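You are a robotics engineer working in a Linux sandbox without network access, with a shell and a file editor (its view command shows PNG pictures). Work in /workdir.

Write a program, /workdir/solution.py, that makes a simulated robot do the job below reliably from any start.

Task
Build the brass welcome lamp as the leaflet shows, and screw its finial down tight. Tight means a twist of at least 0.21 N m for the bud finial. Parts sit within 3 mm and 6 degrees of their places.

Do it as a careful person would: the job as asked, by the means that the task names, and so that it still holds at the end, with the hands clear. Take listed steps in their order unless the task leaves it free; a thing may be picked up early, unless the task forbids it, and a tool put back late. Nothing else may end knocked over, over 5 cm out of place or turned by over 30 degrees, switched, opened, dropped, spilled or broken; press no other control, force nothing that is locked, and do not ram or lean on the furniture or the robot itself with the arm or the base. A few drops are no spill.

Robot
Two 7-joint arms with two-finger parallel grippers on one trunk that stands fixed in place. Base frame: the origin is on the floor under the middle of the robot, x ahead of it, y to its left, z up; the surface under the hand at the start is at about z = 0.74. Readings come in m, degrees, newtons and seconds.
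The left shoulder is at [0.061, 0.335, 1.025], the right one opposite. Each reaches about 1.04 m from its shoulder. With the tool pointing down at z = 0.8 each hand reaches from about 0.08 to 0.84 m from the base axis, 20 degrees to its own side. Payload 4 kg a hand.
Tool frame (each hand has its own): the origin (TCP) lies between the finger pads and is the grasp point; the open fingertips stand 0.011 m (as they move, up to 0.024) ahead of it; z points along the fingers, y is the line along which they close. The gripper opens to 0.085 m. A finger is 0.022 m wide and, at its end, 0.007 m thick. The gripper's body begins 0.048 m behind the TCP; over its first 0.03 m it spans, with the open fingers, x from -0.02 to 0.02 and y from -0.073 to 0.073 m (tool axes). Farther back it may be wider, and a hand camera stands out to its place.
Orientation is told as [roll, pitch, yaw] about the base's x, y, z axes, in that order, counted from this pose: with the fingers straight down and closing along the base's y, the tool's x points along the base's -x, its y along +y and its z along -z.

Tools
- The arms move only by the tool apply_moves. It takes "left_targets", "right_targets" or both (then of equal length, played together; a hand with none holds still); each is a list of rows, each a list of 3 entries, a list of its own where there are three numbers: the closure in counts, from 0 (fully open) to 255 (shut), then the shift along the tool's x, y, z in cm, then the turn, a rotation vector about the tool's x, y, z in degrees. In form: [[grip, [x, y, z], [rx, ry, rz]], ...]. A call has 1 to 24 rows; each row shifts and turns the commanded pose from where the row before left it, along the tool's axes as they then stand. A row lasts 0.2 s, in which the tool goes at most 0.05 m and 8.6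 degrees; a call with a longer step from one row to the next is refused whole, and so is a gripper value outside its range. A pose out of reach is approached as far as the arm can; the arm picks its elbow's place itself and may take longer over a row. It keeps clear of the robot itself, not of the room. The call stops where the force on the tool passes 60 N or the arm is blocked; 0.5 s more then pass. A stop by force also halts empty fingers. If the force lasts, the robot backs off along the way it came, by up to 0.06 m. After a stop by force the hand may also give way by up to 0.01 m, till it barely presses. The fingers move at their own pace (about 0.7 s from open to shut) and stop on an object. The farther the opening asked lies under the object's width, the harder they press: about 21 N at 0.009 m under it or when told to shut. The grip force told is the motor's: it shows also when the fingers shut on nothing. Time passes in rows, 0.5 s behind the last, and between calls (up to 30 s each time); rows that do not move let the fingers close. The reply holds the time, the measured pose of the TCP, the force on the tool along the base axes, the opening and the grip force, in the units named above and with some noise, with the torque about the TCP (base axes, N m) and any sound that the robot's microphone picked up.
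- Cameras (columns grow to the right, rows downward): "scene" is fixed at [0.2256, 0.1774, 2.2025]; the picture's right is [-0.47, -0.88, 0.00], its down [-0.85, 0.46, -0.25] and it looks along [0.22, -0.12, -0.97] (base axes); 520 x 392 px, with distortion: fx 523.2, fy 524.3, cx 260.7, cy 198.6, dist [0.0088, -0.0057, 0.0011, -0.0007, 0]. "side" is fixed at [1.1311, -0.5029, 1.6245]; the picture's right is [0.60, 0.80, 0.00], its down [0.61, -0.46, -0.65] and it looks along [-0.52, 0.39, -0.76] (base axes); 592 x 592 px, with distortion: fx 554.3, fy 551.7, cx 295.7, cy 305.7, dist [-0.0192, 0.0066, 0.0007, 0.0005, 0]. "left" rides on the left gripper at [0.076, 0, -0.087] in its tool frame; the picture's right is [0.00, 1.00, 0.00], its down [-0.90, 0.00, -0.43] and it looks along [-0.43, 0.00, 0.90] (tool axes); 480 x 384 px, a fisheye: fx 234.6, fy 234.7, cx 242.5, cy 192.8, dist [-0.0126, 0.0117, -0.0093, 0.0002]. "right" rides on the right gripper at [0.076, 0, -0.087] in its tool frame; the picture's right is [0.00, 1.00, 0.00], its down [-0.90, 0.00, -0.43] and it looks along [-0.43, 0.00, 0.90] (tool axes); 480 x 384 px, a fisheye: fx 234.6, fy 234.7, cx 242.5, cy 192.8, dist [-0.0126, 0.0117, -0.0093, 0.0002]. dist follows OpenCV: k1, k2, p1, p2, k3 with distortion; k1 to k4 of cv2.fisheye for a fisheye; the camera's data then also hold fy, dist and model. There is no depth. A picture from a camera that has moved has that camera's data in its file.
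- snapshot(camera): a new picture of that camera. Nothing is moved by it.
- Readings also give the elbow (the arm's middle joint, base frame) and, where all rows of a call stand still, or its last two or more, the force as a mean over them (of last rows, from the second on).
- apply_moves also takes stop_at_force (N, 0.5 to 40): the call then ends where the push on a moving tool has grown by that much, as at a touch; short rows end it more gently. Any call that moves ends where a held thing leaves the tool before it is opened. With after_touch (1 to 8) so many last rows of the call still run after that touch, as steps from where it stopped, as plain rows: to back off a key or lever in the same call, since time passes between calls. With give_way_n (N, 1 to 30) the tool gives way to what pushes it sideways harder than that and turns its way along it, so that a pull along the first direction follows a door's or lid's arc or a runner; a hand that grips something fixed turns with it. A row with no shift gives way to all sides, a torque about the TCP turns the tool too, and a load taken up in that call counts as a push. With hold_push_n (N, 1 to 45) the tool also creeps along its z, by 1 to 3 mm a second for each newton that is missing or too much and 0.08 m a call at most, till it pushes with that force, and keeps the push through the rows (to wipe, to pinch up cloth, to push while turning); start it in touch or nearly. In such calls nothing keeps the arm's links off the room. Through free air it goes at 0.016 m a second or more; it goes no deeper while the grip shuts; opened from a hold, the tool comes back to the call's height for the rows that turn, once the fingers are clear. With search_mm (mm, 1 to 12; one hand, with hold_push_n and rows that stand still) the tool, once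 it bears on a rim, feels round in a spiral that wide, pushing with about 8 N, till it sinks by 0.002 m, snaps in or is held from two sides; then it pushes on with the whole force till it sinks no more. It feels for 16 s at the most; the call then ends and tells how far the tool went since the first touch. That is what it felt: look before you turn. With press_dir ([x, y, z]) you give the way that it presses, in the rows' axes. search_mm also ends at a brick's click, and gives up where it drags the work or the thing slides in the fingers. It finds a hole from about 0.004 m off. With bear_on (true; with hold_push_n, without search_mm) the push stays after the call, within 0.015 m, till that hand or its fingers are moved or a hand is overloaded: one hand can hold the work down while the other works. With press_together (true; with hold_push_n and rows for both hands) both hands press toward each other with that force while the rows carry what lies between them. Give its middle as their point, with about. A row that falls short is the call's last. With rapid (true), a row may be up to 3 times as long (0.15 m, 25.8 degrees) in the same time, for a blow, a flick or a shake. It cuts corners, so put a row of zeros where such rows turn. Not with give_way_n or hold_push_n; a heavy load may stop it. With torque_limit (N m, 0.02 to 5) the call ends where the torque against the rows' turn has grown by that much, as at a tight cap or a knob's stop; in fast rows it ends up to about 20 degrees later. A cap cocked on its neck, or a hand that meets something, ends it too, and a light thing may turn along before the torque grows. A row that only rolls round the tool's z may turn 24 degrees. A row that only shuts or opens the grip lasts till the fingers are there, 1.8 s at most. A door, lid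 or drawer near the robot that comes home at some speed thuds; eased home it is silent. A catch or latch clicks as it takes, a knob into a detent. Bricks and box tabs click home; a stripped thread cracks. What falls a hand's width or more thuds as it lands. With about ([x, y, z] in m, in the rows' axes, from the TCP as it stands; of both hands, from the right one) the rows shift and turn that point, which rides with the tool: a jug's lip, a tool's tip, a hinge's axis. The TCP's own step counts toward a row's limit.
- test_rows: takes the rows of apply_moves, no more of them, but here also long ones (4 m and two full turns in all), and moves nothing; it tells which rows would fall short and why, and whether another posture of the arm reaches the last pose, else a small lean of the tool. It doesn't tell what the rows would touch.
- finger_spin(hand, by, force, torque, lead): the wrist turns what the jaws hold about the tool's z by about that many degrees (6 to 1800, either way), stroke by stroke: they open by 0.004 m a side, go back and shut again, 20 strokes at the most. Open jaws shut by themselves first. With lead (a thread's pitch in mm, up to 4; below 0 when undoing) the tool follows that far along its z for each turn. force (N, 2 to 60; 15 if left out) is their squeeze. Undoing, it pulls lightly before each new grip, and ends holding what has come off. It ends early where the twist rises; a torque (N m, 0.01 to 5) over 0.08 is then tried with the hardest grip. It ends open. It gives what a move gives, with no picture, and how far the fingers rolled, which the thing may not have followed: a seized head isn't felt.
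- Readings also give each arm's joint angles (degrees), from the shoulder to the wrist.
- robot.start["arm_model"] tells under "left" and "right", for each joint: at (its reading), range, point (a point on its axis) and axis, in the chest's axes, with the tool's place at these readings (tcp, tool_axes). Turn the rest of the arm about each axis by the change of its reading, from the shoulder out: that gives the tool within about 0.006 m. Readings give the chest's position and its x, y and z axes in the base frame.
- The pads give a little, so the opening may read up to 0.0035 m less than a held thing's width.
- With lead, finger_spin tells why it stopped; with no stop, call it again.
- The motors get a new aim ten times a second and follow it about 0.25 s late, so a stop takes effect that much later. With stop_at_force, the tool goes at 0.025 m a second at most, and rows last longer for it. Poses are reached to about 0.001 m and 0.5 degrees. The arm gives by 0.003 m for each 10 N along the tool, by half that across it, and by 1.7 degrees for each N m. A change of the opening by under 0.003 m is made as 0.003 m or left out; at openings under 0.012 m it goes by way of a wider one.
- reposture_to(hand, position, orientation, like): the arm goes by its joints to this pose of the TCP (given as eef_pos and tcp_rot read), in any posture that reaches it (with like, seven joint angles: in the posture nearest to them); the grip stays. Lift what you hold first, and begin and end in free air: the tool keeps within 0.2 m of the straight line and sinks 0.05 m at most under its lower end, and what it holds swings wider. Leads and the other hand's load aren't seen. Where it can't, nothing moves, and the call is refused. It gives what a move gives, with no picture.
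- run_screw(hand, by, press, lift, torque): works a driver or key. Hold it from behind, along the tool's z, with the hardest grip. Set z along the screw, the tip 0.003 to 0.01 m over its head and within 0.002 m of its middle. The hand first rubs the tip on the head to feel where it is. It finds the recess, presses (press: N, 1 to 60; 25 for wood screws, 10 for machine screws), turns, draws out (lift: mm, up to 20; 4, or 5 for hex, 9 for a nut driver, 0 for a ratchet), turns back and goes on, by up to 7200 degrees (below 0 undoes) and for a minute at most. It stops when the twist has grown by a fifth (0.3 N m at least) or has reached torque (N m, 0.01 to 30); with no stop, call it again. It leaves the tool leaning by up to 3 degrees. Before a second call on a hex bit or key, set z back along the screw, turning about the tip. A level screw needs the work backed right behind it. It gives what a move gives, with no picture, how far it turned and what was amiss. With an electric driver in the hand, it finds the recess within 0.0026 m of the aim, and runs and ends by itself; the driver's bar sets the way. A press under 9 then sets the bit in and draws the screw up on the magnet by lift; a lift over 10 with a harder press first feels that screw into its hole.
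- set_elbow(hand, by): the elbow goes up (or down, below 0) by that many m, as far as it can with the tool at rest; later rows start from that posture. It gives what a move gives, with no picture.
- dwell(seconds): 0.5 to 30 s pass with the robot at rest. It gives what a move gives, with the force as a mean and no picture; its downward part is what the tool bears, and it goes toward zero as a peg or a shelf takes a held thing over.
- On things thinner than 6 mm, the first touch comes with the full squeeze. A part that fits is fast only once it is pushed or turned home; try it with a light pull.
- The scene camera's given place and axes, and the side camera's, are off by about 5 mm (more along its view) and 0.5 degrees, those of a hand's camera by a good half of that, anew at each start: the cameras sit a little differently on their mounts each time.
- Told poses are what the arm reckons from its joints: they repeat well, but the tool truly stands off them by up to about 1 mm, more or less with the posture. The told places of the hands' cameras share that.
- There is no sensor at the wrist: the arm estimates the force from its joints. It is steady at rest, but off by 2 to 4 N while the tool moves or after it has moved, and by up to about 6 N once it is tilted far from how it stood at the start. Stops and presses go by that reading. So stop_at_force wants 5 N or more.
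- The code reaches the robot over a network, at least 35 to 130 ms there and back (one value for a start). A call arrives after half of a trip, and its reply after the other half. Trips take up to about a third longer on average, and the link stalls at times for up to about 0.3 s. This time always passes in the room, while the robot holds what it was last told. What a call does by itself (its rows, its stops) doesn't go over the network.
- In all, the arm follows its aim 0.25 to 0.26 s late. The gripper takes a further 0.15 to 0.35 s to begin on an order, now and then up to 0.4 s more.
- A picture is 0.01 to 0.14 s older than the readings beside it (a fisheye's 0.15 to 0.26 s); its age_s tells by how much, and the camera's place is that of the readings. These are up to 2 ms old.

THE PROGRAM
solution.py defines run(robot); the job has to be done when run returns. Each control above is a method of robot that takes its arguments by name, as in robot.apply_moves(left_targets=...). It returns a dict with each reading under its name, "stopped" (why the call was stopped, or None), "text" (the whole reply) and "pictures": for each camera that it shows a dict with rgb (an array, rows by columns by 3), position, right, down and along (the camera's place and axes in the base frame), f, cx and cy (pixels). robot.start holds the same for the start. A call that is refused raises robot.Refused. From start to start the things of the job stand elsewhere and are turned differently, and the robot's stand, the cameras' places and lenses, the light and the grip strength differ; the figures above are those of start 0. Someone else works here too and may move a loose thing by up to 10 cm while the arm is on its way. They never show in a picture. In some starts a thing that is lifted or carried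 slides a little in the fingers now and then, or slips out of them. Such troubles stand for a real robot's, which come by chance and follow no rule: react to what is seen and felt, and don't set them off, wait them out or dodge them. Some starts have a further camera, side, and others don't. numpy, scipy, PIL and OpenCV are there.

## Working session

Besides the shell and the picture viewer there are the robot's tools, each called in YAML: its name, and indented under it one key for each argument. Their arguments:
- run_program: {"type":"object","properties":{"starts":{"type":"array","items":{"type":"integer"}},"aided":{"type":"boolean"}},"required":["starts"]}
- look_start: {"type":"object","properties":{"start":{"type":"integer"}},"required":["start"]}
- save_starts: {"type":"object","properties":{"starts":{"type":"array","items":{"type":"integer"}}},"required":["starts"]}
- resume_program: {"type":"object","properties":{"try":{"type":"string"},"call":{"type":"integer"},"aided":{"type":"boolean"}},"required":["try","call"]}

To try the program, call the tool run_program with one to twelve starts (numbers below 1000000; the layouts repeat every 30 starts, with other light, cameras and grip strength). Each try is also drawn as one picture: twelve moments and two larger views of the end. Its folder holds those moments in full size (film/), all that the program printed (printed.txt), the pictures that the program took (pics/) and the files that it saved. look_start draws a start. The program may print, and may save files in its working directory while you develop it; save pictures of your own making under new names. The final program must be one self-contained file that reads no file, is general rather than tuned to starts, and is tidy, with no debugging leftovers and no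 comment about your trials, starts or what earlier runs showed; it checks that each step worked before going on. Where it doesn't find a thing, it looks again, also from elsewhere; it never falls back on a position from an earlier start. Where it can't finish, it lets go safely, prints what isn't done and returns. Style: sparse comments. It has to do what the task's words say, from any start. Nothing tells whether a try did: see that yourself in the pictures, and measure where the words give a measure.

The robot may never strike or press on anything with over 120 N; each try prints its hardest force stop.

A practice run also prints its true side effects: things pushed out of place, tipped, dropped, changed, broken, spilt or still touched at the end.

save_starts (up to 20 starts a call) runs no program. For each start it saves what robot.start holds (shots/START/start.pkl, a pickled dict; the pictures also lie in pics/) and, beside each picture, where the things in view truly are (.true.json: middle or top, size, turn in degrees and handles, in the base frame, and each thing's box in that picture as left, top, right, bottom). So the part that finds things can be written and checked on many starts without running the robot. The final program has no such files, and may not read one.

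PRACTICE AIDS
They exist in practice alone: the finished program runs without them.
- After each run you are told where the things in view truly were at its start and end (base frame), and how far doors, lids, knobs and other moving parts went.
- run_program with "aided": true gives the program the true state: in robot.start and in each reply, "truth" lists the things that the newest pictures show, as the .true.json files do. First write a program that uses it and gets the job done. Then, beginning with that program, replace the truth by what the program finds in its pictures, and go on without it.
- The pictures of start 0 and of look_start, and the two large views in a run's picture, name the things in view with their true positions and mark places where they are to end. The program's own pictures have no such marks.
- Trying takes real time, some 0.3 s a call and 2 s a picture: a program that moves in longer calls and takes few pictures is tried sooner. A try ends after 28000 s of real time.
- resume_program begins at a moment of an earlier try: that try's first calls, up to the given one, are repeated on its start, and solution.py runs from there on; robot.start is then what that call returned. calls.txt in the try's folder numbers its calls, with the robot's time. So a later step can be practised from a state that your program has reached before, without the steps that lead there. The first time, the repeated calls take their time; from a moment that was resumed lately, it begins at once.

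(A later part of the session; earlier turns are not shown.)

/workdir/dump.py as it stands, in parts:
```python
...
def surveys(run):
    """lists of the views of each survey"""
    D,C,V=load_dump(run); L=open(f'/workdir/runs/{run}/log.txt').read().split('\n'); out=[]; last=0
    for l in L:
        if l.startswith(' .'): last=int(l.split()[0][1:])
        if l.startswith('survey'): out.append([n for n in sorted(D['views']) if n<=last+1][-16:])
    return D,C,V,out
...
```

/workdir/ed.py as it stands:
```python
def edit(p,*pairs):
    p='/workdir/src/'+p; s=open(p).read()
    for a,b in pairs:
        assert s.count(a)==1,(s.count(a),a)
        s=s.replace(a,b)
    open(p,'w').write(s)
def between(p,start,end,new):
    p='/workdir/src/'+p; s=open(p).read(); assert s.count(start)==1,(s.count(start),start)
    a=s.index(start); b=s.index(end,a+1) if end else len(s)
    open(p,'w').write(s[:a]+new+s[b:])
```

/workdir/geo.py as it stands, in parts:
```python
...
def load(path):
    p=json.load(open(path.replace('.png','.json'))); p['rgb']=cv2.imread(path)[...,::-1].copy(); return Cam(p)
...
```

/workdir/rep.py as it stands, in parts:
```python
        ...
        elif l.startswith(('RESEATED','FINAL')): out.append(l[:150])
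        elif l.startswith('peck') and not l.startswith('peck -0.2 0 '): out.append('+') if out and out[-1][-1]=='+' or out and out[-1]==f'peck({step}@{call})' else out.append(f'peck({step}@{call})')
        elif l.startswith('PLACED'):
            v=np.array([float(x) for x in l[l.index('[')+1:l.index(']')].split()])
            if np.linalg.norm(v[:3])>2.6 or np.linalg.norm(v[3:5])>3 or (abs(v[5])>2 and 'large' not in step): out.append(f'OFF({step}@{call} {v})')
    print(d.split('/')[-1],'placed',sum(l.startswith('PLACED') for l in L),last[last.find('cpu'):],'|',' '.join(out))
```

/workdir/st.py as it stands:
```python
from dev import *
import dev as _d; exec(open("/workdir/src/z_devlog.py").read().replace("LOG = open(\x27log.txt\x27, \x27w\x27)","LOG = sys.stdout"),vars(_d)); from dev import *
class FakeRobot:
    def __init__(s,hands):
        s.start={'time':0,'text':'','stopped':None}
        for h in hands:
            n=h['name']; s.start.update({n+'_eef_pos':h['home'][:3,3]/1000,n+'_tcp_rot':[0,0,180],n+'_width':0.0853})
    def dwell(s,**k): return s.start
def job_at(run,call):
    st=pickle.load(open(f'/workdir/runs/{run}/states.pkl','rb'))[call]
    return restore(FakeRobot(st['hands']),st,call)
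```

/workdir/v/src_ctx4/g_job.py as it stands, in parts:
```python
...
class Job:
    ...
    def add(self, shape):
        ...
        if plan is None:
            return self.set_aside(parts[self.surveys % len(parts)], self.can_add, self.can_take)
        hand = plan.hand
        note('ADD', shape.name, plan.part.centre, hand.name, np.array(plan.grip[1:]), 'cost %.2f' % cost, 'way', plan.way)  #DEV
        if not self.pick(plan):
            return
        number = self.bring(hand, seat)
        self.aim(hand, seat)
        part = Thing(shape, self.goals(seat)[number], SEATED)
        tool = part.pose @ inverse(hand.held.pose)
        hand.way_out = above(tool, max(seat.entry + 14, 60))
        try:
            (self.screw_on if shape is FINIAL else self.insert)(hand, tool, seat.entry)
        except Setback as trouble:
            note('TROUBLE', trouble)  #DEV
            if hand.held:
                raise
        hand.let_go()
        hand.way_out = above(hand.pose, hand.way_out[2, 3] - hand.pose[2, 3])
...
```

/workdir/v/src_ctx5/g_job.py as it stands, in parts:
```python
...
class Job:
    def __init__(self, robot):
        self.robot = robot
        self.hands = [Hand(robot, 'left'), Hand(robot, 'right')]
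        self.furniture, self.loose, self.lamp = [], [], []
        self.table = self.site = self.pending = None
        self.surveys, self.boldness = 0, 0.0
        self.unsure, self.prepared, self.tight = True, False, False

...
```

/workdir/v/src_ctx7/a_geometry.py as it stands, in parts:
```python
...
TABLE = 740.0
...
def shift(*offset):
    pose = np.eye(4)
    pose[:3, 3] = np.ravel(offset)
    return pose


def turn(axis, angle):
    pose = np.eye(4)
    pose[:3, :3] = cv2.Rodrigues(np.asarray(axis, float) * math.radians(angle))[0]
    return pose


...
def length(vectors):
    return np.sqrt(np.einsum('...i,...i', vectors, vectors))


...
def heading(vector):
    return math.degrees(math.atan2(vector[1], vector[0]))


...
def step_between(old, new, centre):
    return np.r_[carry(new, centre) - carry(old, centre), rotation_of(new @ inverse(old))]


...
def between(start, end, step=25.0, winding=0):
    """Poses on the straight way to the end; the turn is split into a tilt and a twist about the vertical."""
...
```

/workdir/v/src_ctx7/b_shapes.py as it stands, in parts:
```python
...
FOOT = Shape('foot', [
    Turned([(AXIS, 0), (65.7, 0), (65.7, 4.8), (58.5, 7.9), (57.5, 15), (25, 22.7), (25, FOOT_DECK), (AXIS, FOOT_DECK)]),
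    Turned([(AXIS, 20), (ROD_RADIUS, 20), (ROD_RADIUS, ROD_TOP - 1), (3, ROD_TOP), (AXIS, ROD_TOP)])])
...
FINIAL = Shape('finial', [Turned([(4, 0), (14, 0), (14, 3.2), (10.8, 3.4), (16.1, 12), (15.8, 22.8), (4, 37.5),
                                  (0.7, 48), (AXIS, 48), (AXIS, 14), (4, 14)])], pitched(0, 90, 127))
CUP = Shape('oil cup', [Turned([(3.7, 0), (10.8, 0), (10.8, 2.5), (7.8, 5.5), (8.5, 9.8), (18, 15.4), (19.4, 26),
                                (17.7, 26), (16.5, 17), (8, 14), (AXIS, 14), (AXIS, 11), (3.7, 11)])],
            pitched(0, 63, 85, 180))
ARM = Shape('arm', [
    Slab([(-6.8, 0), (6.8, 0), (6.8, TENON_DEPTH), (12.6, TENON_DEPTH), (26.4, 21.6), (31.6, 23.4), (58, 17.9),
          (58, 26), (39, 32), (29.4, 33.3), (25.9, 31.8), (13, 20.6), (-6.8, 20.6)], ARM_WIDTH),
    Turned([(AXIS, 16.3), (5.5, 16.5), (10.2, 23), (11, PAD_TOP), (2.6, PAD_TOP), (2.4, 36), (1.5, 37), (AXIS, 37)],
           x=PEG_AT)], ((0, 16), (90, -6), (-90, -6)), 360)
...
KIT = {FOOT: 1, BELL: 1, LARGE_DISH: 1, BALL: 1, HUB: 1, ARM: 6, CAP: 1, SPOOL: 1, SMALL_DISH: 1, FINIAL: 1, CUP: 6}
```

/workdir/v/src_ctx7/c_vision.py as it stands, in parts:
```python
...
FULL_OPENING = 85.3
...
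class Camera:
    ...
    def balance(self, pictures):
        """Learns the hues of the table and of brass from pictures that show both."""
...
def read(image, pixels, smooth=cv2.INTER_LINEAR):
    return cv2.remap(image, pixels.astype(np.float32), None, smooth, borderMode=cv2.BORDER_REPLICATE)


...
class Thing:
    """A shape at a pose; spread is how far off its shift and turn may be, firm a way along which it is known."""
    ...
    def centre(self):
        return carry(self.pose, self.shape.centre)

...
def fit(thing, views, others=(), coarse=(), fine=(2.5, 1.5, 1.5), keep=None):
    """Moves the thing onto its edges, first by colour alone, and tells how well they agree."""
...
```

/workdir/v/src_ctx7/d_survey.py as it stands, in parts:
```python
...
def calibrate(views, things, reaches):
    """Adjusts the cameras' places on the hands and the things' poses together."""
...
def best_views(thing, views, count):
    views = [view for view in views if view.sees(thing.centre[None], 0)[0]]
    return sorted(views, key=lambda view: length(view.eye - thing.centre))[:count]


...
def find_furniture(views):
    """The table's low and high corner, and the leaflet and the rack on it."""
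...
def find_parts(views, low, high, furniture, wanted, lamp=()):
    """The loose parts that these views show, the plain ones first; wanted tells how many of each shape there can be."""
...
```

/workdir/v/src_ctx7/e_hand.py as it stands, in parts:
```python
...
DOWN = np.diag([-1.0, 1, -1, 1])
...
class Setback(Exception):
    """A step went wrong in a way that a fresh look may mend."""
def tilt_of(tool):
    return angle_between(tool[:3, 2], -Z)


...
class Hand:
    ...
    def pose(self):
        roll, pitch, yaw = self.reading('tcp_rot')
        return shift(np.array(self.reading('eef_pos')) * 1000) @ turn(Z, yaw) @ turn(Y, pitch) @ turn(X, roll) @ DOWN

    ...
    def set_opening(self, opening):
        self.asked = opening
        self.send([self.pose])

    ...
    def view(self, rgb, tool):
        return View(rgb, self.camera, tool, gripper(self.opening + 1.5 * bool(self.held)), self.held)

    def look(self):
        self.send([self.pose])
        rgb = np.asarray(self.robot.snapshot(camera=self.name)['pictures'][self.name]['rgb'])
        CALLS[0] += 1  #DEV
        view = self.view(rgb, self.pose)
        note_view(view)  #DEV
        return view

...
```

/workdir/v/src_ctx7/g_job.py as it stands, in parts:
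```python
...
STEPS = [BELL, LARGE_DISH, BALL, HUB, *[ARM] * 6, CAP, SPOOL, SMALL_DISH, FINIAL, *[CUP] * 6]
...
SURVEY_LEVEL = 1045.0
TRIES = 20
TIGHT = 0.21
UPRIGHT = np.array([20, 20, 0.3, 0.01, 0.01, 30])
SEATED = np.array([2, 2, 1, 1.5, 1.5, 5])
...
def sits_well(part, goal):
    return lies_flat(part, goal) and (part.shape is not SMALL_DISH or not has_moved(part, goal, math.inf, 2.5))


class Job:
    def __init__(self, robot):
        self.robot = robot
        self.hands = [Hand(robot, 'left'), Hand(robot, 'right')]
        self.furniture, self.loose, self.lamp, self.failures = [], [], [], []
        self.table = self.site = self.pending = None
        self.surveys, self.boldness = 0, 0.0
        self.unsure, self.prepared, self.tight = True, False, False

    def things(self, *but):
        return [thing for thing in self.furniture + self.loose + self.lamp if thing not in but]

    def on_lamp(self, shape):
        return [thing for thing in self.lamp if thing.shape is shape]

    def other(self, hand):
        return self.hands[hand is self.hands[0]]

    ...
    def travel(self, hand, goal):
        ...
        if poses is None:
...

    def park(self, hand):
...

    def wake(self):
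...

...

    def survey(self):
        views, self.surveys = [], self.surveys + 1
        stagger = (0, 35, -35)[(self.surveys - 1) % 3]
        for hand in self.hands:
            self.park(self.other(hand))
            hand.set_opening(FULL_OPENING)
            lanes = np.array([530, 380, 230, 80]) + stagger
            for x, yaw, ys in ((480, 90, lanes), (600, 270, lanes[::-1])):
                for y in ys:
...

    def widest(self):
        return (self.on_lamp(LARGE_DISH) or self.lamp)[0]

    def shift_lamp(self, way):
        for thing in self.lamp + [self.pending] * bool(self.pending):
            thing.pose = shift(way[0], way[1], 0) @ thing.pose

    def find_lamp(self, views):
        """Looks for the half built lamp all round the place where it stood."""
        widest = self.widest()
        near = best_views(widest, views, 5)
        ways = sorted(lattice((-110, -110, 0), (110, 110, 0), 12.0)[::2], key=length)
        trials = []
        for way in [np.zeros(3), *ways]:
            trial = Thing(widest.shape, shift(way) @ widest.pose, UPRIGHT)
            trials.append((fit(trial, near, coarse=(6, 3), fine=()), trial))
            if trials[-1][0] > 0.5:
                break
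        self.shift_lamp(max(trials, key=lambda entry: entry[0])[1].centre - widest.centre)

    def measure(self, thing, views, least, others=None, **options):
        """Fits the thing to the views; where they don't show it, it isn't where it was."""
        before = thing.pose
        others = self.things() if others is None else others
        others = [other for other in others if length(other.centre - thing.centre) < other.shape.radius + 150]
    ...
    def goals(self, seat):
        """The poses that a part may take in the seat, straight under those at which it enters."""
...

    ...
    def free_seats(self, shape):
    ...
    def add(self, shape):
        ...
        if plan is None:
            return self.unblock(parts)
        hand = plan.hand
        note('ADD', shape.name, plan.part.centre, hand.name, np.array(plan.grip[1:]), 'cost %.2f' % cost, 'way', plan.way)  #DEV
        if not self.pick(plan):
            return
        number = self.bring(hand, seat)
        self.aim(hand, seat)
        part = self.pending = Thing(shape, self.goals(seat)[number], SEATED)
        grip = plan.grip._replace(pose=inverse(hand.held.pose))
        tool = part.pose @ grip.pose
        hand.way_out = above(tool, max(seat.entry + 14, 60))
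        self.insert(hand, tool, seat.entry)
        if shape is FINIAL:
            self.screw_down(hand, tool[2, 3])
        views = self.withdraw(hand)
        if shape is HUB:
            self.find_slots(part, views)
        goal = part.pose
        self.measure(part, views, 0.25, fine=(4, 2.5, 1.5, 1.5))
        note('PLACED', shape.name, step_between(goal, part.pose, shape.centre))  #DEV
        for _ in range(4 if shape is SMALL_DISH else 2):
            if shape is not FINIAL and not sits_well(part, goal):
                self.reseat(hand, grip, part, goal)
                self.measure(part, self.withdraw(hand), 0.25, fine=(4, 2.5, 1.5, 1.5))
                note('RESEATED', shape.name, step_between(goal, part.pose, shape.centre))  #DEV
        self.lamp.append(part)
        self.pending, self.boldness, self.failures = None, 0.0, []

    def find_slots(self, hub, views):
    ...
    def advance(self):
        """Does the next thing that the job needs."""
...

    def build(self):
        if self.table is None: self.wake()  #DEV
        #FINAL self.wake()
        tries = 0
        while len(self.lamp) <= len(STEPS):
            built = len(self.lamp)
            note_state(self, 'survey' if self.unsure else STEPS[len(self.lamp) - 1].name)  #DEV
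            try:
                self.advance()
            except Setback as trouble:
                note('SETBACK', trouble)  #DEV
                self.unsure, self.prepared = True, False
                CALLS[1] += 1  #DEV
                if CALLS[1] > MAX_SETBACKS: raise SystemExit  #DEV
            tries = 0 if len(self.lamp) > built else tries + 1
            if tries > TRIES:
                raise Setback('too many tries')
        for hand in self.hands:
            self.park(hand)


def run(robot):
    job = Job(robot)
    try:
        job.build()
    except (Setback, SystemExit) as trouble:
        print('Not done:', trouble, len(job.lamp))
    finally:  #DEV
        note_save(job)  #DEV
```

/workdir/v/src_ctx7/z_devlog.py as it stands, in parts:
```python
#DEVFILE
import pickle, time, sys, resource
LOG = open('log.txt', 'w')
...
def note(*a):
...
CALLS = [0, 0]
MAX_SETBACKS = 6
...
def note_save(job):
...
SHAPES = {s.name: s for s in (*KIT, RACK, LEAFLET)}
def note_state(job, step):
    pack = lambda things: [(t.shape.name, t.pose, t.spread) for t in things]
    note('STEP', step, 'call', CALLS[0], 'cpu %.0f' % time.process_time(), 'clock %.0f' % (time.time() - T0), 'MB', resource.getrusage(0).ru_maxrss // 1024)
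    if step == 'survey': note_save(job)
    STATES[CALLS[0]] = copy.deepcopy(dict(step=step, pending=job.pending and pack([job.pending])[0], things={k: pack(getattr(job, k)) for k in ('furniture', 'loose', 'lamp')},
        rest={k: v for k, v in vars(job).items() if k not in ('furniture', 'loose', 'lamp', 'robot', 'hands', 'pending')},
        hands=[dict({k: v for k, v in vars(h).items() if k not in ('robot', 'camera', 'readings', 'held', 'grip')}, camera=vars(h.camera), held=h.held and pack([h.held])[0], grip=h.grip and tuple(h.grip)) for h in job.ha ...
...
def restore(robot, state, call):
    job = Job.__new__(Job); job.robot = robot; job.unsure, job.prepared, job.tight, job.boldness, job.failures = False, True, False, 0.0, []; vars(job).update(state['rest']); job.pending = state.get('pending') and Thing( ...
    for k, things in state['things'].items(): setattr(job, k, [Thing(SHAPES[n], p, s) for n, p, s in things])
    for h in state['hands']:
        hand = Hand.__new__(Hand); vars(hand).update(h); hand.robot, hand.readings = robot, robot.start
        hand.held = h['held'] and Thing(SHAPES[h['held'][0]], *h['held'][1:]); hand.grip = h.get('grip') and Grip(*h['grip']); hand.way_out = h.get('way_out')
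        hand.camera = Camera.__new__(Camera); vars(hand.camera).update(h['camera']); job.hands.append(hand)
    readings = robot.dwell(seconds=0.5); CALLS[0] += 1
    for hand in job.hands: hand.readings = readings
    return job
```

```bash
cd /workdir && sed -n 1,96p src/d_survey.py; echo ......; sed -n 171,290p src/d_survey.py
```

```text
# ---------------------------------------------------------------- calibrating a hand's camera

MOUNT_SPREAD = np.array([4, 4, 4, 0.3, 0.3, 0.3])


def finger_view(views):
    """One view in the tool frame that shows the open fingers, dark and grey, against the mean of all backgrounds."""
    view = views[0].in_tool_frame()
    ground = np.mean([each.maps[..., 0] * (1 + 8 * each.colours[1]) for each in views], 0)
    view.maps, view.fingers = np.dstack([ground / -60] * 3).astype(np.float32), None
    return view


def calibrate(views, things, reaches):
    """Adjusts the cameras' places on the hands and the things' poses together."""
    cameras = list(dict.fromkeys(view.camera for view in views))
    fingers = Thing(FINGERS, np.eye(4), np.full(6, 0.01))
    finger_views = [finger_view([view for view in views if view.camera is camera]) for camera in cameras]
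    things = [*things, fingers]
    bodies = things + cameras
    column = {body: 6 * k + np.arange(6) for k, body in enumerate(bodies)}
    priors = [thing.pose for thing in things] + [camera.told for camera in cameras]
    centres = [thing.shape.centre for thing in things] + [np.zeros(3)] * len(cameras)
    stiffness = block_diag(*(thing.stiffness for thing in things), *[np.diag(MOUNT_SPREAD ** -2.0)] * len(cameras))
    for reach in reaches:
        parts = [Edges(thing, view, things[:-1]) for thing in things[:-1] for view in best_views(thing, views, 7)]
        parts += [Edges(fingers, view, creases=False, keep=lambda p: p[:, 2] > -22) for view in finger_views]
        blocks = []
        for part in parts:
            part.measure(reach, part.thing is fingers)
            axes, back = part.view.tool[:3, :3], -part.slopes(part.view.eye)
            slope = np.hstack([part.slopes(part.thing.centre), back[:, :3] @ axes, back[:, 3:] @ axes])
            blocks.append((part, slope, np.r_[column[part.thing], column[part.view.camera]]))
        pull = np.concatenate([step_between(body.pose, prior, centre)
                               for body, prior, centre in zip(bodies, priors, centres)])
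        step = np.zeros(len(pull))
        for scale in np.array([2.0, 1.3, 0.9, 0.7]) * reach:
            matrix, vector = stiffness.copy(), stiffness @ pull
            for part, slope, index in blocks:
                weight = part.robust_weight(part.offset - slope @ step[index], max(scale, 1.0))
                matrix[np.ix_(index, index)] += (slope.T * weight) @ slope
                vector[index] += (slope.T * weight) @ part.offset
            step = np.linalg.solve(matrix, vector)
        for body, centre in zip(bodies, centres):
            body.pose = nudged(body.pose, step[column[body]], carry(body.pose, centre))


# ---------------------------------------------------------------- finding the things on the table

CELL = 3.0
GRID = np.stack(np.meshgrid(np.arange(250, 1060, CELL), np.arange(-690, 690, CELL), indexing='ij'), -1)
LEVELS = TABLE + np.arange(3, 48, 4)


def best_views(thing, views, count):
    views = [view for view in views if view.sees(thing.centre[None], 0)[0]]
    return sorted(views, key=lambda view: length(view.eye - thing.centre))[:count]


def is_table(view):
    hue, red = view.colours
    return (red > 0.035) & (hue < 0.03)


def is_paper(view):
    return (view.colours[1] < 0.02) & (view.maps[..., 0] > 70)


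def is_wood(view):
    hue, red = view.colours
    return (red > 0.06) & (hue > 0.03) & (hue < 0.095)


def is_brass(view):
    return ndimage.binary_fill_holes(view.colours[0] > 0.09)


def votes(views, columns, levels, tests, blockers=()):
    """How many views see each column, and how many of them pass each test at each level."""
    seen, passed = np.zeros(len(columns)), np.zeros((len(tests), len(columns), len(levels)))
    for view in views:
        index = np.flatnonzero(length(columns - view.eye[:2]) < 1.25 * (view.eye[2] - TABLE))
        for level in {levels[0], levels[-1]}:
            index = index[view.sees(np.insert(columns[index], 2, level, 1), 3.0)]
        for blocker in blockers:
            points = np.insert(columns[index], 2, levels.mean(), 1)
            index = index[~blocker.pierced(points, unit(view.eye - points), -8.0)]
        points = np.stack([np.insert(columns[index], 2, level, 1) for level in levels], 1)
        u, v = np.clip(view.project(points) + 0.5, 0, view.camera.size - 1).astype(int).transpose(2, 0, 1)
        seen[index] += 1
        for count, test in zip(passed, tests):
            count[index] += test(view)[v, u]
    return seen, passed


......
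                cv2.circle(covered, (j, i), 6, 0, -1)


def guesses(blob, origin, shapes, thorough):
    """Shapes and resting poses whose footprints are much like the blob or, if thorough, like any part of it."""
    found = []
    for shape in shapes:
        for number, rest in enumerate(shape.rests):
            tries = sorted(matches(blob, shape, number, 3 if thorough else 1), key=lambda match: -match[0])
            if thorough:
                tries = [match for match in tries if match[0] > max(0.75 * tries[0][0], 0.4)]
                tries = tries[:12] if shape is ARM else [match for match in tries if match[2] % 24 == 0]
            elif len(tries) > 4:
                tries = tries[:1] + [match for match in tries if abs(wrap(match[2] - tries[0][2])) > 100][:1]
            spread = LYING if thorough and abs(rest[2, 2]) < 0.9 else RESTING
            for share, size, yaw, cell in tries:
                pose = shift(*origin + cell * CELL, TABLE) @ turn(Z, yaw) @ rest
                found.append((share / (blob.sum() / size + 1 - share), Thing(shape, pose, spread)))
    found.sort(key=lambda entry: -entry[0])
    return [thing for score, thing in found[:100 if thorough else 14] if thorough or score > 0.6 * found[0][0]]


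def raised(thing, racks):
    """Ways in which a part could lie on or in the rack instead of flat on the table."""
    for rack in racks:
        if rack.distance(carry(thing.pose, thing.shape.skin)).min() < -1.5:
            break
    else:
        return [thing]
    across, options = unit(np.cross(Z, thing.pose[:3, 0] + 1e-6 * X)), []
    pitch, roll = across * (15 if thing.shape is ARM else 35), np.cross(across, Z) * 35
    for tip in (0 * pitch, pitch, -pitch, roll, -roll):
        pose = nudged(thing.pose, np.r_[0, 0, 0, tip], thing.centre)
        points = carry(pose, thing.shape.skin)
        lift = next(up for up in np.arange(TABLE - points[:, 2].min(), 60, 1.5)
                    if rack.distance(points + up * Z).min() > -1.5)
        options.append(Thing(thing.shape, shift(lift * Z) @ pose, LOOSE))
    return options


def brass_map(views, low, high, furniture, lamp):
    """The cells of the grid over which there is something of brass, other than the lamp."""
    region = ((GRID > low - 10) & (GRID < high + 10)).all(-1)
    for thing in (*furniture, *lamp):
        if thing.shape is not RACK:
            region &= thing.distance(np.insert(GRID, 2, TABLE + 3, -1)) > 3
    seen, (brass, table) = votes(views, GRID[region], LEVELS, (is_brass, is_table), lamp)
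    mask = np.zeros(GRID.shape[:2], bool)
    mask[region] = ((seen[:, None] >= 2) & (brass >= 0.7 * seen[:, None]) & (table <= 0.15 * seen[:, None])).any(1)
    return mask


def find_parts(views, low, high, furniture, wanted, lamp=()):
    """The loose parts that these views show, the plain ones first; wanted tells how many of each shape there can be."""
    mask, parts = brass_map(views, low, high, furniture, lamp), []
    racks = [thing for thing in furniture if thing.shape is RACK]
    for thorough, least in ((False, 0.58), (False, 0.5), (True, 0.55), (True, 0.45), (True, 0.35)):
        left = collections.Counter(wanted) - collections.Counter(part.shape for part in parts)
        labels, _ = ndimage.label(ndimage.binary_closing(mask, np.ones((2, 2))), np.ones((3, 3)))
        scored = []
        for number, box in enumerate(ndimage.find_objects(labels), 1):
            blob = ndimage.binary_fill_holes(labels[box] == number)
            if blob.sum() * CELL ** 2 > 220:
                options = [option for thing in guesses(blob, GRID[box][0, 0], left, thorough) for option in raised(thing, racks)]
                scored += likeliest(options, views, [*racks, *lamp, *parts], thorough)
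        for score, thing in sorted(scored, key=lambda entry: -entry[0]):
            if score > least and left[thing.shape] and not any(clash(thing, part) for part in parts):
                left[thing.shape] -= 1
                thing.score, thing.pose = score, levelled(thing)
                parts.append(thing)
                mask[mask] = ~under(thing, GRID[mask])
    return parts


def likeliest(options, views, others, thorough):
    """Those of a blob's options that fit nearly as well as the best, with their scores."""
    views = best_views(options[0], views, 6) if options else []
    if len(views) < 2:
        return []
    others = [other for other in others if length(other.centre - options[0].centre) < other.shape.radius + 130]
    scored = [(fit(thing, views, others, coarse=(5, 3, 2), fine=()), thing) for thing in options]
    if thorough:
        scored.sort(key=lambda entry: -entry[0])
        scored = [((score + 2 * fit(thing, views, others)) / 3, thing) for score, thing in scored[:14]]
    else:
        scored = [(score * plausibility(thing, views), thing) for score, thing in scored]
    best = max(score for score, _ in scored)
    return [(score, thing) for score, thing in scored if score > 0.8 * best]


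def plausibility(thing, views):
    """A weight for the way the thing lies and, for a cup, for whether its wick shows."""
    upright = thing.pose[2, 2] > 0.9
    if thing.shape is CUP and upright:
        wick = [read(view.maps, view.project(carry(thing.pose, [[19 * Z]])))[0, 0] for view in views[:3]]
        return 1.3 if np.median([brass < 0.6 and light > 60 for light, _, brass in wick]) else 0.75
    return 1.0 if thing.shape is ARM or (thing.shape is FINIAL) != upright else 0.88


def levelled(thing):
    """The pose of a round thing that leans, spun so that its y axis is level."""
    up = thing.pose[2, :3]
    return thing.pose if thing.shape is ARM or abs(up[2]) > 0.95 else thing.pose @ turn(Z, heading(-up))


def clash(first, second):
    gap = length(first.centre - second.centre)
    return gap < 12 or (gap < 110 and first.distance(carry(second.pose, second.shape.skin)).min() < -2.5)


def under(thing, columns):
    levels = np.arange(TABLE, TABLE + 60, 3.0)
    return np.min([thing.distance(np.insert(columns, 2, level, -1)) for level in levels], 0) < 7
```

```bash
cd /workdir && cat > t33.py <<'E'
from st import *
import dump,glob
for d in sorted(glob.glob('runs/02[5-9]*')+glob.glob('runs/03*')):
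    run=d[5:]
    try: S=pickle.load(open(d+'/states.pkl','rb')); D,C,V,SV=dump.surveys(run)
    except Exception as e: print(run,e); continue
    done=0
    for sv in SV:
        later=[c for c in S if c>=sv[-1]]
        if not later: continue
        job=job_at(run,min(later))
        if len(job.lamp)<6 or done>=2 or run in('029_start11','030_start11'): continue
        done+=1; views=[V[n] for n in sv]
        out=[]
        for part in job.lamp[1:]:
            t=Thing(part.shape,part.pose,SEATED); bv=best_views(part,views,6)
            out.append('%s %.2f'%(part.shape.name.split()[-1],fit(t,bv,job.things(part),fine=(4,2.5,1.5,1.5)))+('(%.1f)'%length(t.centre-part.centre) if part.shape is CUP else ''))
        absent=[]
        for shape in (ARM,CUP):
            for seat in job.free_seats(shape):
                t=Thing(shape,job.goals(seat)[0],SEATED); absent.append('%s %.2f'%(shape.name,fit(t,best_views(t,views,6),job.things(),fine=(4,2.5,1.5,1.5))))
        print(run,sv[-1],' '.join(out),'\n   ABSENT',' '.join(absent))
E
python3 t33.py
```

```text
025_start0 662 sleeve 0.00 dish 0.82 sleeve 0.25 hub 0.73 arm 0.82 arm 0.83 arm 0.80 arm 0.76 arm 0.78 
   ABSENT arm 0.18 oil cup 0.20 oil cup 0.19 oil cup 0.17 oil cup 0.19 oil cup 0.14
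025_start0 727 sleeve 0.00 dish 0.79 sleeve 0.36 hub 0.71 arm 0.81 arm 0.81 arm 0.78 arm 0.83 arm 0.76 
   ABSENT arm 0.23 oil cup 0.19 oil cup 0.20 oil cup 0.18 oil cup 0.21 oil cup 0.20
025_start11 [Errno 2] No such file or directory: 'runs/025_start11/states.pkl'
025_start8 [Errno 2] No such file or directory: 'runs/025_start8/states.pkl'
025_start9 [Errno 2] No such file or directory: 'runs/025_start9/states.pkl'
028_start11 597 sleeve 0.00 dish 0.83 sleeve 0.45 hub 0.78 arm 0.83 arm 0.83 arm 0.84 arm 0.75 arm 0.79 
   ABSENT arm 0.20 oil cup 0.21 oil cup 0.17 oil cup 0.18 oil cup 0.16 oil cup 0.14
028_start11 653 sleeve 0.00 dish 0.84 sleeve 0.28 hub 0.78 arm 0.79 arm 0.84 arm 0.82 arm 0.80 arm 0.84 
   ABSENT arm 0.18 oil cup 0.18 oil cup 0.21 oil cup 0.13 oil cup 0.15 oil cup 0.15
028_start8 1214 sleeve 0.00 dish 0.79 sleeve 0.00 hub 0.65 arm 0.68 arm 0.77 arm 0.73 arm 0.73 arm 0.77 arm 0.78 cap 0.72 sleeve 0.47 dish 0.79 finial 0.78 cup 0.69(0.4) cup 0.68(1.5) cup 0.72(0.9) cup 0.74(0.8) cup 0.71(1.3) 
   ABSENT oil cup 0.19
028_start8 1291 sleeve 0.00 dish 0.84 sleeve 0.41 hub 0.67 arm 0.63 arm 0.74 arm 0.71 arm 0.70 arm 0.79 arm 0.81 cap 0.70 sleeve 0.42 dish 0.73 finial 0.64 cup 0.70(1.2) cup 0.69(1.6) cup 0.78(0.8) cup 0.78(0.4) cup 0.72(1.3) 
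   ABSENT oil cup 0.16
031_start11 598 sleeve 0.00 dish 0.80 sleeve 0.33 hub 0.77 arm 0.81 arm 0.84 arm 0.84 arm 0.74 arm 0.78 
   ABSENT arm 0.18 oil cup 0.21 oil cup 0.19 oil cup 0.17 oil cup 0.17 oil cup 0.13
031_start11 672 sleeve 0.00 dish 0.84 sleeve 0.21 hub 0.77 arm 0.76 arm 0.83 arm 0.82 arm 0.79 arm 0.83 
   ABSENT arm 0.19 oil cup 0.19 oil cup 0.19 oil cup 0.13 oil cup 0.15 oil cup 0.15
```

```bash
cd /workdir && grep -B0 -H RESEATED runs/02[0-9]*/log.txt runs/03*/log.txt | cut -c1-110; python3 rep.py 028 | cut -c1-600; awk 'length>120{print FILENAME": "FNR": "length}' src/[a-g]*.py | tr '\n' ' '; sed -n 1,30p src/a_geometry.py
```

```text
runs/025_start0/log.txt:RESEATED small dish [ 0.7  0.2 -1.3  0.2 -0.5  4.7]
--
runs/025_start0/log.txt:RESEATED small dish [-0.1 -0.4 -1.5  0.2 -0.5  4.6]
--
runs/025_start10/log.txt:RESEATED small dish [-0.5  0.3 -1.5 -0.  -0.5 -5.2]
--
runs/025_start10/log.txt:RESEATED small dish [-0.4  0.6 -1.7  0.1 -0.4 -5.7]
028_start11 placed 9 cpu 56 clock 908 MB 324 | survey21 aside:finial peck(bell sleeve@119) 
   [541] arm: SETBACK the arm lies where neither hand can take it survey11 
   [597] arm: SETBACK the arm lies where neither hand can take it survey11 
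   [653] arm: SETBACK the arm lies where neither hand can take it survey11 
   [709] arm: SETBACK the arm lies where neither hand can take it survey11
028_start8 placed 19 cpu 223 clock 2470 MB 342 | survey21 aside:finial peck(hub@232) + + + + + + + + + + aside:arm peck(arm@553) aside:arm aside:finial TIGHT True -0.0 
   [1148] oil cup: SETBACK the oil cup is not where it was expected survey1 
   [1214] oil cup: SETBACK the right hand lost what it held survey1 
   [1291] oil cup: SETBACK the oil cup lies where neither hand can take it survey1 
   [1347] oil cup: SETBACK the oil cup lies where neither hand can take it survey1 
   [1403] oil cup: SETBACK the oil cup lies where neither hand can take it survey1
src/b_shapes.py: 145: 121 src/d_survey.py: 234: 129 src/f_plan.py: 14: 124 src/f_plan.py: 19: 137 src/f_plan.py: 65: 126 src/f_plan.py: 70: 121 src/f_plan.py: 174: 121 src/g_job.py: 152: 337 src/g_job.py: 335: 121 src/g_job.py: 347: 130 src/g_job.py: 361: 213 src/g_job.py: 426: 122 src/g_job.py: 427: 129 src/g_job.py: 449: 125 src/g_job.py: 477: 124 src/g_job.py: 485: 132 src/g_job.py: 587: 128 """Builds the brass welcome lamp. Lengths are in mm, angles in degrees, poses are 4x4 matrices."""
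import collections
import copy
import functools
import itertools
import math

import cv2
import numpy as np
from scipy import ndimage
from scipy.linalg import block_diag
from scipy.spatial import cKDTree
from scipy.spatial.transform import Rotation

TABLE = 740.0
X, Y, Z = np.eye(3)


# ---------------------------------------------------------------- geometry

def shift(*offset):
    pose = np.eye(4)
    pose[:3, 3] = np.ravel(offset)
    return pose


def turn(axis, angle):
    pose = np.eye(4)
    pose[:3, :3] = cv2.Rodrigues(np.asarray(axis, float) * math.radians(angle))[0]
    return pose
```

```bash
cd /workdir && awk '/STEP hub call 232/{p=1} /STEP arm/{p=0} p' runs/028_start8/log.txt | grep -v '^ \.' | cut -c1-150; awk '/STEP hub call 232/{p=1} /STEP arm/{p=0} p' runs/028_start8/log.txt | grep -B1 '^peck' | grep '^ \.' | cut -c1-150
```

```text
STEP hub call 232 cpu 20 clock 229 MB 269
ADD hub [527.1 477.9 752.9] left [78.  85.3  0.5] cost 0.64 way [0. 0. 1.]
fit 42 confirm hub score 0.75 at [527.7 476.9 740.5] moved [ 0.5 -1.   0.1  0.   0.   0.1] doubt [0.26, 0.41, 0.3]
fit 43 confirm hub score 0.76 at [527.6 476.9 740.4] moved [-0.  -0.  -0.1  0.   0.  -0. ] doubt [0.22, 0.33, 0.19]
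fit 44 check_hold hub score 0.52 at [14.6 -0.3 17. ] moved [ 1.3  0.   0.9  0.2  2.9 -0.3] doubt [0.58, 0.4, 0.85]
fit 45 check_hold hub score 0.75 at [13.3 -0.3 16.1] moved [ 0.   0.   0.   0.   0.  -0.1] doubt [0.21, 0.36, 0.23]
fit 46 check_hold hub score 0.74 at [13.3 -0.3 16.1] moved [ 0.  0. -0.  0. -0.  0.] doubt [0.22, 0.36, 0.23]
fit 47 aim large dish score 0.80 at [498.3  47.6 803.9] moved [ 0.5  0.1  0.4 -0.  -0.   0.2] doubt [0.26, 0.26, 0.26]
fit 48 aim foot score 0.63 at [498.3  46.7 740.2] moved [-0.3 -0.6  0.1 -0.  -0.   0. ] doubt [0.36, 0.38, 0.27]
fit 49 check_hold hub score 0.57 at [18.1 -0.3 19.3] moved [ 4.8 -0.   3.2  0.6  2.1 -0.3] doubt [0.34, 0.22, 0.48]
fit 50 check_hold hub score 0.19 at [13.6 -0.5 16.1] moved [ 0.3 -0.2  0.1 -0.   0.5  0. ] doubt [0.24, 0.47, 0.24]
SLID 0.37924122740491284 [ 4.3  0.3  3.3  0.6  1.6 -0.3]
fit 51 check_hold hub score 0.77 at [17.3 -0.2 19.1] moved [-0.8  0.1 -0.1 -0.4 -1.8  0.2] doubt [0.16, 0.2, 0.2]
peck -0.2 0 off line [-0.1 -0.8 -1.9]
peck -1.1 0 off line [-0.7 -1.1 -1.3]
peck 0.8 0 off line [ 0.7  0.2 -4.5]
seated 0.34202871129730283
fit 52 add hub score 0.78 at [498.6  46.5 861.3] moved [-0.1 -0.   0.1  0.  -0.   0.1] doubt [0.38, 0.38, 0.38]
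PLACED hub [-0.1 -0.   0.1  0.  -0.   0.1]
 .269 l appl 16 {'stop_at_force': 5} t379 [ 499.    46.6 1000.1] F [-1.2 -1.7 -3. ] w78.4 M [0.08, 0.36, -0.01] q [-36  38 -32  81  57  88  56] [-55  
 .275 l appl 16 {'stop_at_force': 5} t386 [ 499.    46.9 1000.7] F [ 0.9 -1.6 -1.2] w78.4 M [0.04, 0.71, 0.26] q [-37  38 -32  81  57  88  56] [-55  3
 .281 l appl 16 {'stop_at_force': 5} t393 [499.   46.9 997.5] F [ 0.5 -3.2 -1. ] w78.4 M [0.34, 0.46, 0.33] q [-37  39 -32  81  56  88  56] [-55  35  
```

```bash
cd /workdir && python3 - <<'E'
from ed import *
s=open('rep.py').read()
a=s.index("        elif l.startswith('peck')"); b=s.index("        elif l.startswith('PLACED')")
s=s[:a]+'''        elif l.startswith('peck') and not l.startswith('peck -0.2 0 '):
            tag=f'peck({step}@{call})'
            if out and out[-1].startswith(tag): out[-1]+='+'
            else: out.append(tag+'+')
        elif l.startswith('SLID'): out.append(f'slid({step}@{call})')
'''+s[b:]
open('rep.py','w').write(s)

edit('g_job.py',
("TRIES = 20","TRIES = 30"),
('''        self.furniture, self.loose, self.lamp, self.failures = [], [], [], []
        self.table = self.site = self.pending = None
''','''        self.furniture, self.loose, self.lamp = [], [], []
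        self.doubtful, self.askew, self.failures = [], [], []
        self.table = self.site = None
'''),
("for thing in self.lamp + [self.pending] * bool(self.pending):","for thing in self.lamp + self.doubtful:"),
)
between('g_job.py','    def survey(self):','    def widest(self):','''    def sweep(self):
        """Pictures of the whole table, from other places each time."""
        views, self.surveys = [], self.surveys + 1
        lanes = np.array([530, 380, 230, 80]) + (-35, 0, 35)[self.surveys % 3]
        for hand in self.hands:
            self.park(self.other(hand))
            hand.set_opening(FULL_OPENING)
            for x, yaw, ys in ((480, 90, lanes), (600, 270, lanes[::-1])):
                for y in ys:
                    self.travel(hand, shift(x, y * hand.side, SURVEY_LEVEL) @ turn(Z, yaw * hand.side) @ DOWN)
                    views.append(hand.look())
        return views

    def survey(self):
        """Finds the furniture, the lamp and the loose parts afresh."""
        views, first = self.sweep(), self.table is None
        if first:
            for hand in self.hands:
                hand.camera.balance([view.rgb for view in views if view.camera is hand.camera])
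            calibrate(views, [], (14, 10, 6, 3, 2, 1.5))
        *self.table, self.furniture = find_furniture(views)
        if len(self.lamp) == 1 and not self.doubtful:
            self.lamp = []
        if self.lamp:
            self.find_lamp(views)
        parts = find_parts(views, *self.table, self.furniture, self.missing(), self.lamp)
        if first:
            calibrate(views, [part for part in parts if part.score > 0.6], (2.5, 1.5, 1.5))
        self.lamp += [Thing(FOOT, shift(*part.pose[:2, 3], TABLE), UPRIGHT) for part in parts if part.shape is FOOT]
        self.loose = [part for part in parts if part.shape is not FOOT]
        for part in list(self.doubtful):
            if self.unseen()[part.shape] and self.shows(part, views):
                self.doubtful.remove(part)
                self.lamp.append(part)
        self.doubtful = [part for part in self.doubtful if self.unseen()[part.shape]]
        note('survey', [(p.shape.name, *p.centre.round().astype(int).tolist(), round(p.score, 2).item(), round(tilt_of(p.pose @ DOWN))) for p in parts], [step_between(h.camera.told, h.camera.pose, np.zeros(3)) for h in self.hands], self.table, [(f.shape.name, f.pose[:2, 3], round(heading(f.pose[:3, 0]))) for f in self.furniture])  #DEV
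        if self.unseen() and (self.surveys % 3 or not self.lamp):
            raise Setback('not all parts were seen')

    def missing(self):
        return collections.Counter(KIT) - collections.Counter(part.shape for part in self.lamp)

    def unseen(self):
        return self.missing() - collections.Counter(part.shape for part in self.loose)

    def shows(self, part, views):
        """Whether these views show the part in its place on the lamp."""
        trial, views = Thing(part.shape, part.pose, SEATED), best_views(part, views, 6)
        score = fit(trial, views, self.things(part), fine=(4, 2.5, 1.5, 1.5))
        note('SHOWS', part.shape.name, '%.2f' % score, step_between(part.pose, trial.pose, part.shape.centre))  #DEV
        return score > 0.33

''')
edit('g_job.py',
('''        """Looks for the half built lamp all round the place where it stood."""''','''        """Looks for the lamp all round the place where it stood, and for the arms or cups last put on it."""'''),
('''        self.shift_lamp(max(trials, key=lambda entry: entry[0])[1].centre - widest.centre)
''','''        self.shift_lamp(max(trials, key=lambda entry: entry[0])[1].centre - widest.centre)
        for part in self.on_lamp(self.lamp[-1].shape):
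            if part.shape in (ARM, CUP) and not self.shows(part, views):
                self.lamp.remove(part)
                self.doubtful.append(part)
'''),
('''        part = self.pending = Thing(shape, self.goals(seat)[number], SEATED)
''','''        part = Thing(shape, self.goals(seat)[number], SEATED)
        self.doubtful = [other for other in self.doubtful if length(other.centre - part.centre) > 12] + [part]
'''),
('''        self.lamp.append(part)
        self.pending, self.boldness, self.failures = None, 0.0, []
''','''        self.lamp.append(self.doubtful.pop())
        self.askew += [part] * (shape is not FINIAL and not sits_well(part, goal))
        self.boldness, self.failures, self.unsure = 0.0, [], not self.missing()
'''))
s=open('src/g_job.py').read()
s=s[:s.index('    def build(self):')]+'''    def build(self):
        if self.table is None: self.wake()  #DEV
        #FINAL self.wake()
        most = tries = 0
        while self.unsure or self.missing():
            note_state(self, 'survey' if self.unsure else STEPS[len(self.lamp) - 1].name)  #DEV
            try:
                self.advance()
            except (Setback, ValueError) as trouble:
                note('SETBACK', trouble, '' if isinstance(trouble, Setback) else traceback.format_exc())  #DEV
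                self.unsure, self.prepared = True, False
                CALLS[1] += 1  #DEV
                if CALLS[1] > MAX_SETBACKS: raise Setback('dev limit')  #DEV
                if tries > TRIES:
                    raise Setback(trouble) from None
            most, tries = max(most, len(self.lamp)), 0 if len(self.lamp) > most else tries + 1
            if tries > 2 * TRIES:
                raise Setback('the work does not get on')

    def retire(self):
        """Sets down what the hands hold and takes them clear of the work."""
        for step in (self.free_hands, self.free_hands, *(functools.partial(self.park, hand) for hand in self.hands)):
            with contextlib.suppress(Setback):
                step()

    def shortcomings(self):
        lines = [f'{shape.name}: {count} not on the lamp' for shape, count in self.missing().items()]
        lines += [f'{part.shape.name}: sits askew' for part in self.askew if part in self.lamp]
        return lines + ['finial: not tight'] * (not self.tight)


def run(robot):
    job = Job(robot)
    try:
        job.build()
    except Setback as trouble:
        print('Stopped:', trouble)
    finally:
        note_save(job)  #DEV
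        job.retire()
    shortcomings = job.shortcomings()
    print('Not done: ' + '; '.join(shortcomings) if shortcomings else 'The lamp is built and its finial is tight.')
'''
open('src/g_job.py','w').write(s)
edit('a_geometry.py',("import collections\n","import collections\nimport contextlib\n"))
edit('z_devlog.py',("import pickle, time, sys, resource","import pickle, time, sys, resource, traceback"),
("pending=job.pending and pack([job.pending])[0], things={k: pack(getattr(job, k)) for k in ('furniture', 'loose', 'lamp')}","things={k: pack(getattr(job, k)) for k in ('furniture', 'loose', 'lamp', 'doubtful')}"),
("'robot', 'hands', 'pending')","'robot', 'hands', 'doubtful', 'askew')"),
("job.pending = state.get('pending') and Thing(SHAPES[state['pending'][0]], *state['pending'][1:]);","job.askew, job.doubtful = [], [Thing(SHAPES[p[0]], *p[1:]) for p in [state.get('pending')] if p];"))
E
grep -n "pending" src/*.py; python3 rep.py 028 025 | cut -c1-400
```

```text
src/z_devlog.py:42:    job = Job.__new__(Job); job.robot = robot; job.unsure, job.prepared, job.tight, job.boldness, job.failures = False, True, False, 0.0, []; vars(job).update(state['rest']); job.askew, job.doubtful = [], [Thing(SHAPES[p[0]], *p[1:]) for p in [state.get('pending')] if p]; job.hands = []; CALLS[0] = call
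025_start0 placed 19 cpu 372 clock 3198 | survey21 aside:ball sleeve 
   [164] large dish: SETBACK the large dish has moved survey19 peck(arm@371)+ peck(arm@557)+ 
   [606] arm: SETBACK the arm lies where neither hand can take it survey11 
   [671] arm: SETBACK the arm lies where neither hand can take it survey11 OFF(small dish@863 [ 0.2  0.2 -0.8  0.2 -0.4  3.7]) RESEATED small dish [ 0.7  0.2 -1.3  0.2 -0.5  4.7] RESEATED small dish [-0.1 -0.4 -1.5  0.2 -0.5  4.6] aside:finial TIGHT True -1.3 
   [1258] oil cup: SETBACK the oil cup is not where it was expected survey1 
   [1358] oil cup: SETBACK the oil cup lies where neither hand can take it survey1 
   [1414] oil cup: SETBACK the oil cup lies where neither hand can take it survey1 
   [1470] oil cup: SETBACK the oil cup lies where neither hand can take it survey1 aside:oil cup 
   [1554] oil cup: SETBACK the right hand lost what it held
025_start10 placed 20 cpu 217 clock 2593 | survey21 aside:arm peck(hub@253)++ peck(arm@398)+ aside:arm aside:arm OFF(small dish@742 [ 0.8  0.2 -1.  -0.1 -0.4 -5.8]) RESEATED small dish [-0.5  0.3 -1.5 -0.  -0.5 -5.2] RESEATED small dish [-0.4  0.6 -1.7  0.1 -0.4 -5.7] aside:finial TIGHT True -1.7
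025_start11 placed 9 cpu 128 clock 1119 | survey21 aside:finial peck(arm@488)+ 
   [540] arm: SETBACK the arm lies where neither hand can take it survey11 
   [596] arm: SETBACK the arm lies where neither hand can take it survey11 
   [652] arm: SETBACK the arm lies where neither hand can take it survey11 
   [708] arm: SETBACK the arm lies where neither hand can take it
025_start7 placed 20 cpu 223 clock 2500 | survey21 peck(arm@285)+ peck(arm@383)+ aside:arm peck(hub cap@562)++ aside:finial TIGHT True -0.3
025_start8 placed 2 cpu 143 clock 601 | survey21 aside:finial aside:finial peck(bell sleeve@102)+ 
   [197] ball sleeve: SETBACK the left hand lost what it held survey16 
   [217] survey: SETBACK not all parts were seen survey16 
   [330] ball sleeve: SETBACK no ball sleeve is in sight survey16 
   [330] survey: SETBACK not all parts were seen survey16 
   [386] survey: SETBACK not all parts were seen survey16 
   [498] ball sleeve: SETBACK no ball sleeve is in sight survey16 
   [498] survey: SETBACK not all parts were seen
025_start9 placed 15 cpu 177 clock 2039 | survey21 aside:arm aside:finial peck(bell sleeve@123)++ aside:arm peck(arm@569)+++++ 
   [741] small dish: SETBACK the small dish has moved survey8 TIGHT True -0.4
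028_start11 placed 9 cpu 56 clock 908 MB 324 | survey21 aside:finial peck(bell sleeve@119)+ 
   [541] arm: SETBACK the arm lies where neither hand can take it survey11 
   [597] arm: SETBACK the arm lies where neither hand can take it survey11 
   [653] arm: SETBACK the arm lies where neither hand can take it survey11 
   [709] arm: SETBACK the arm lies where neither hand can take it survey11
028_start8 placed 19 cpu 223 clock 2470 MB 342 | survey21 aside:finial slid(hub@232) peck(hub@232)++ peck(arm@290)+++++ peck(arm@411)++++ aside:arm peck(arm@553)+ aside:arm aside:finial TIGHT True -0.0 
   [1148] oil cup: SETBACK the oil cup is not where it was expected survey1 
   [1214] oil cup: SETBACK the right hand lost what it held survey1 
   [1291] oil cup: SETBACK the oil cup lies where neither hand can take it survey1 
   [1347] oil cup: SETBACK the oil cup lies where neither hand can take it survey1 
   [1403] oil cup: SETBACK the oil cup lies where neither hand can take it survey1
```

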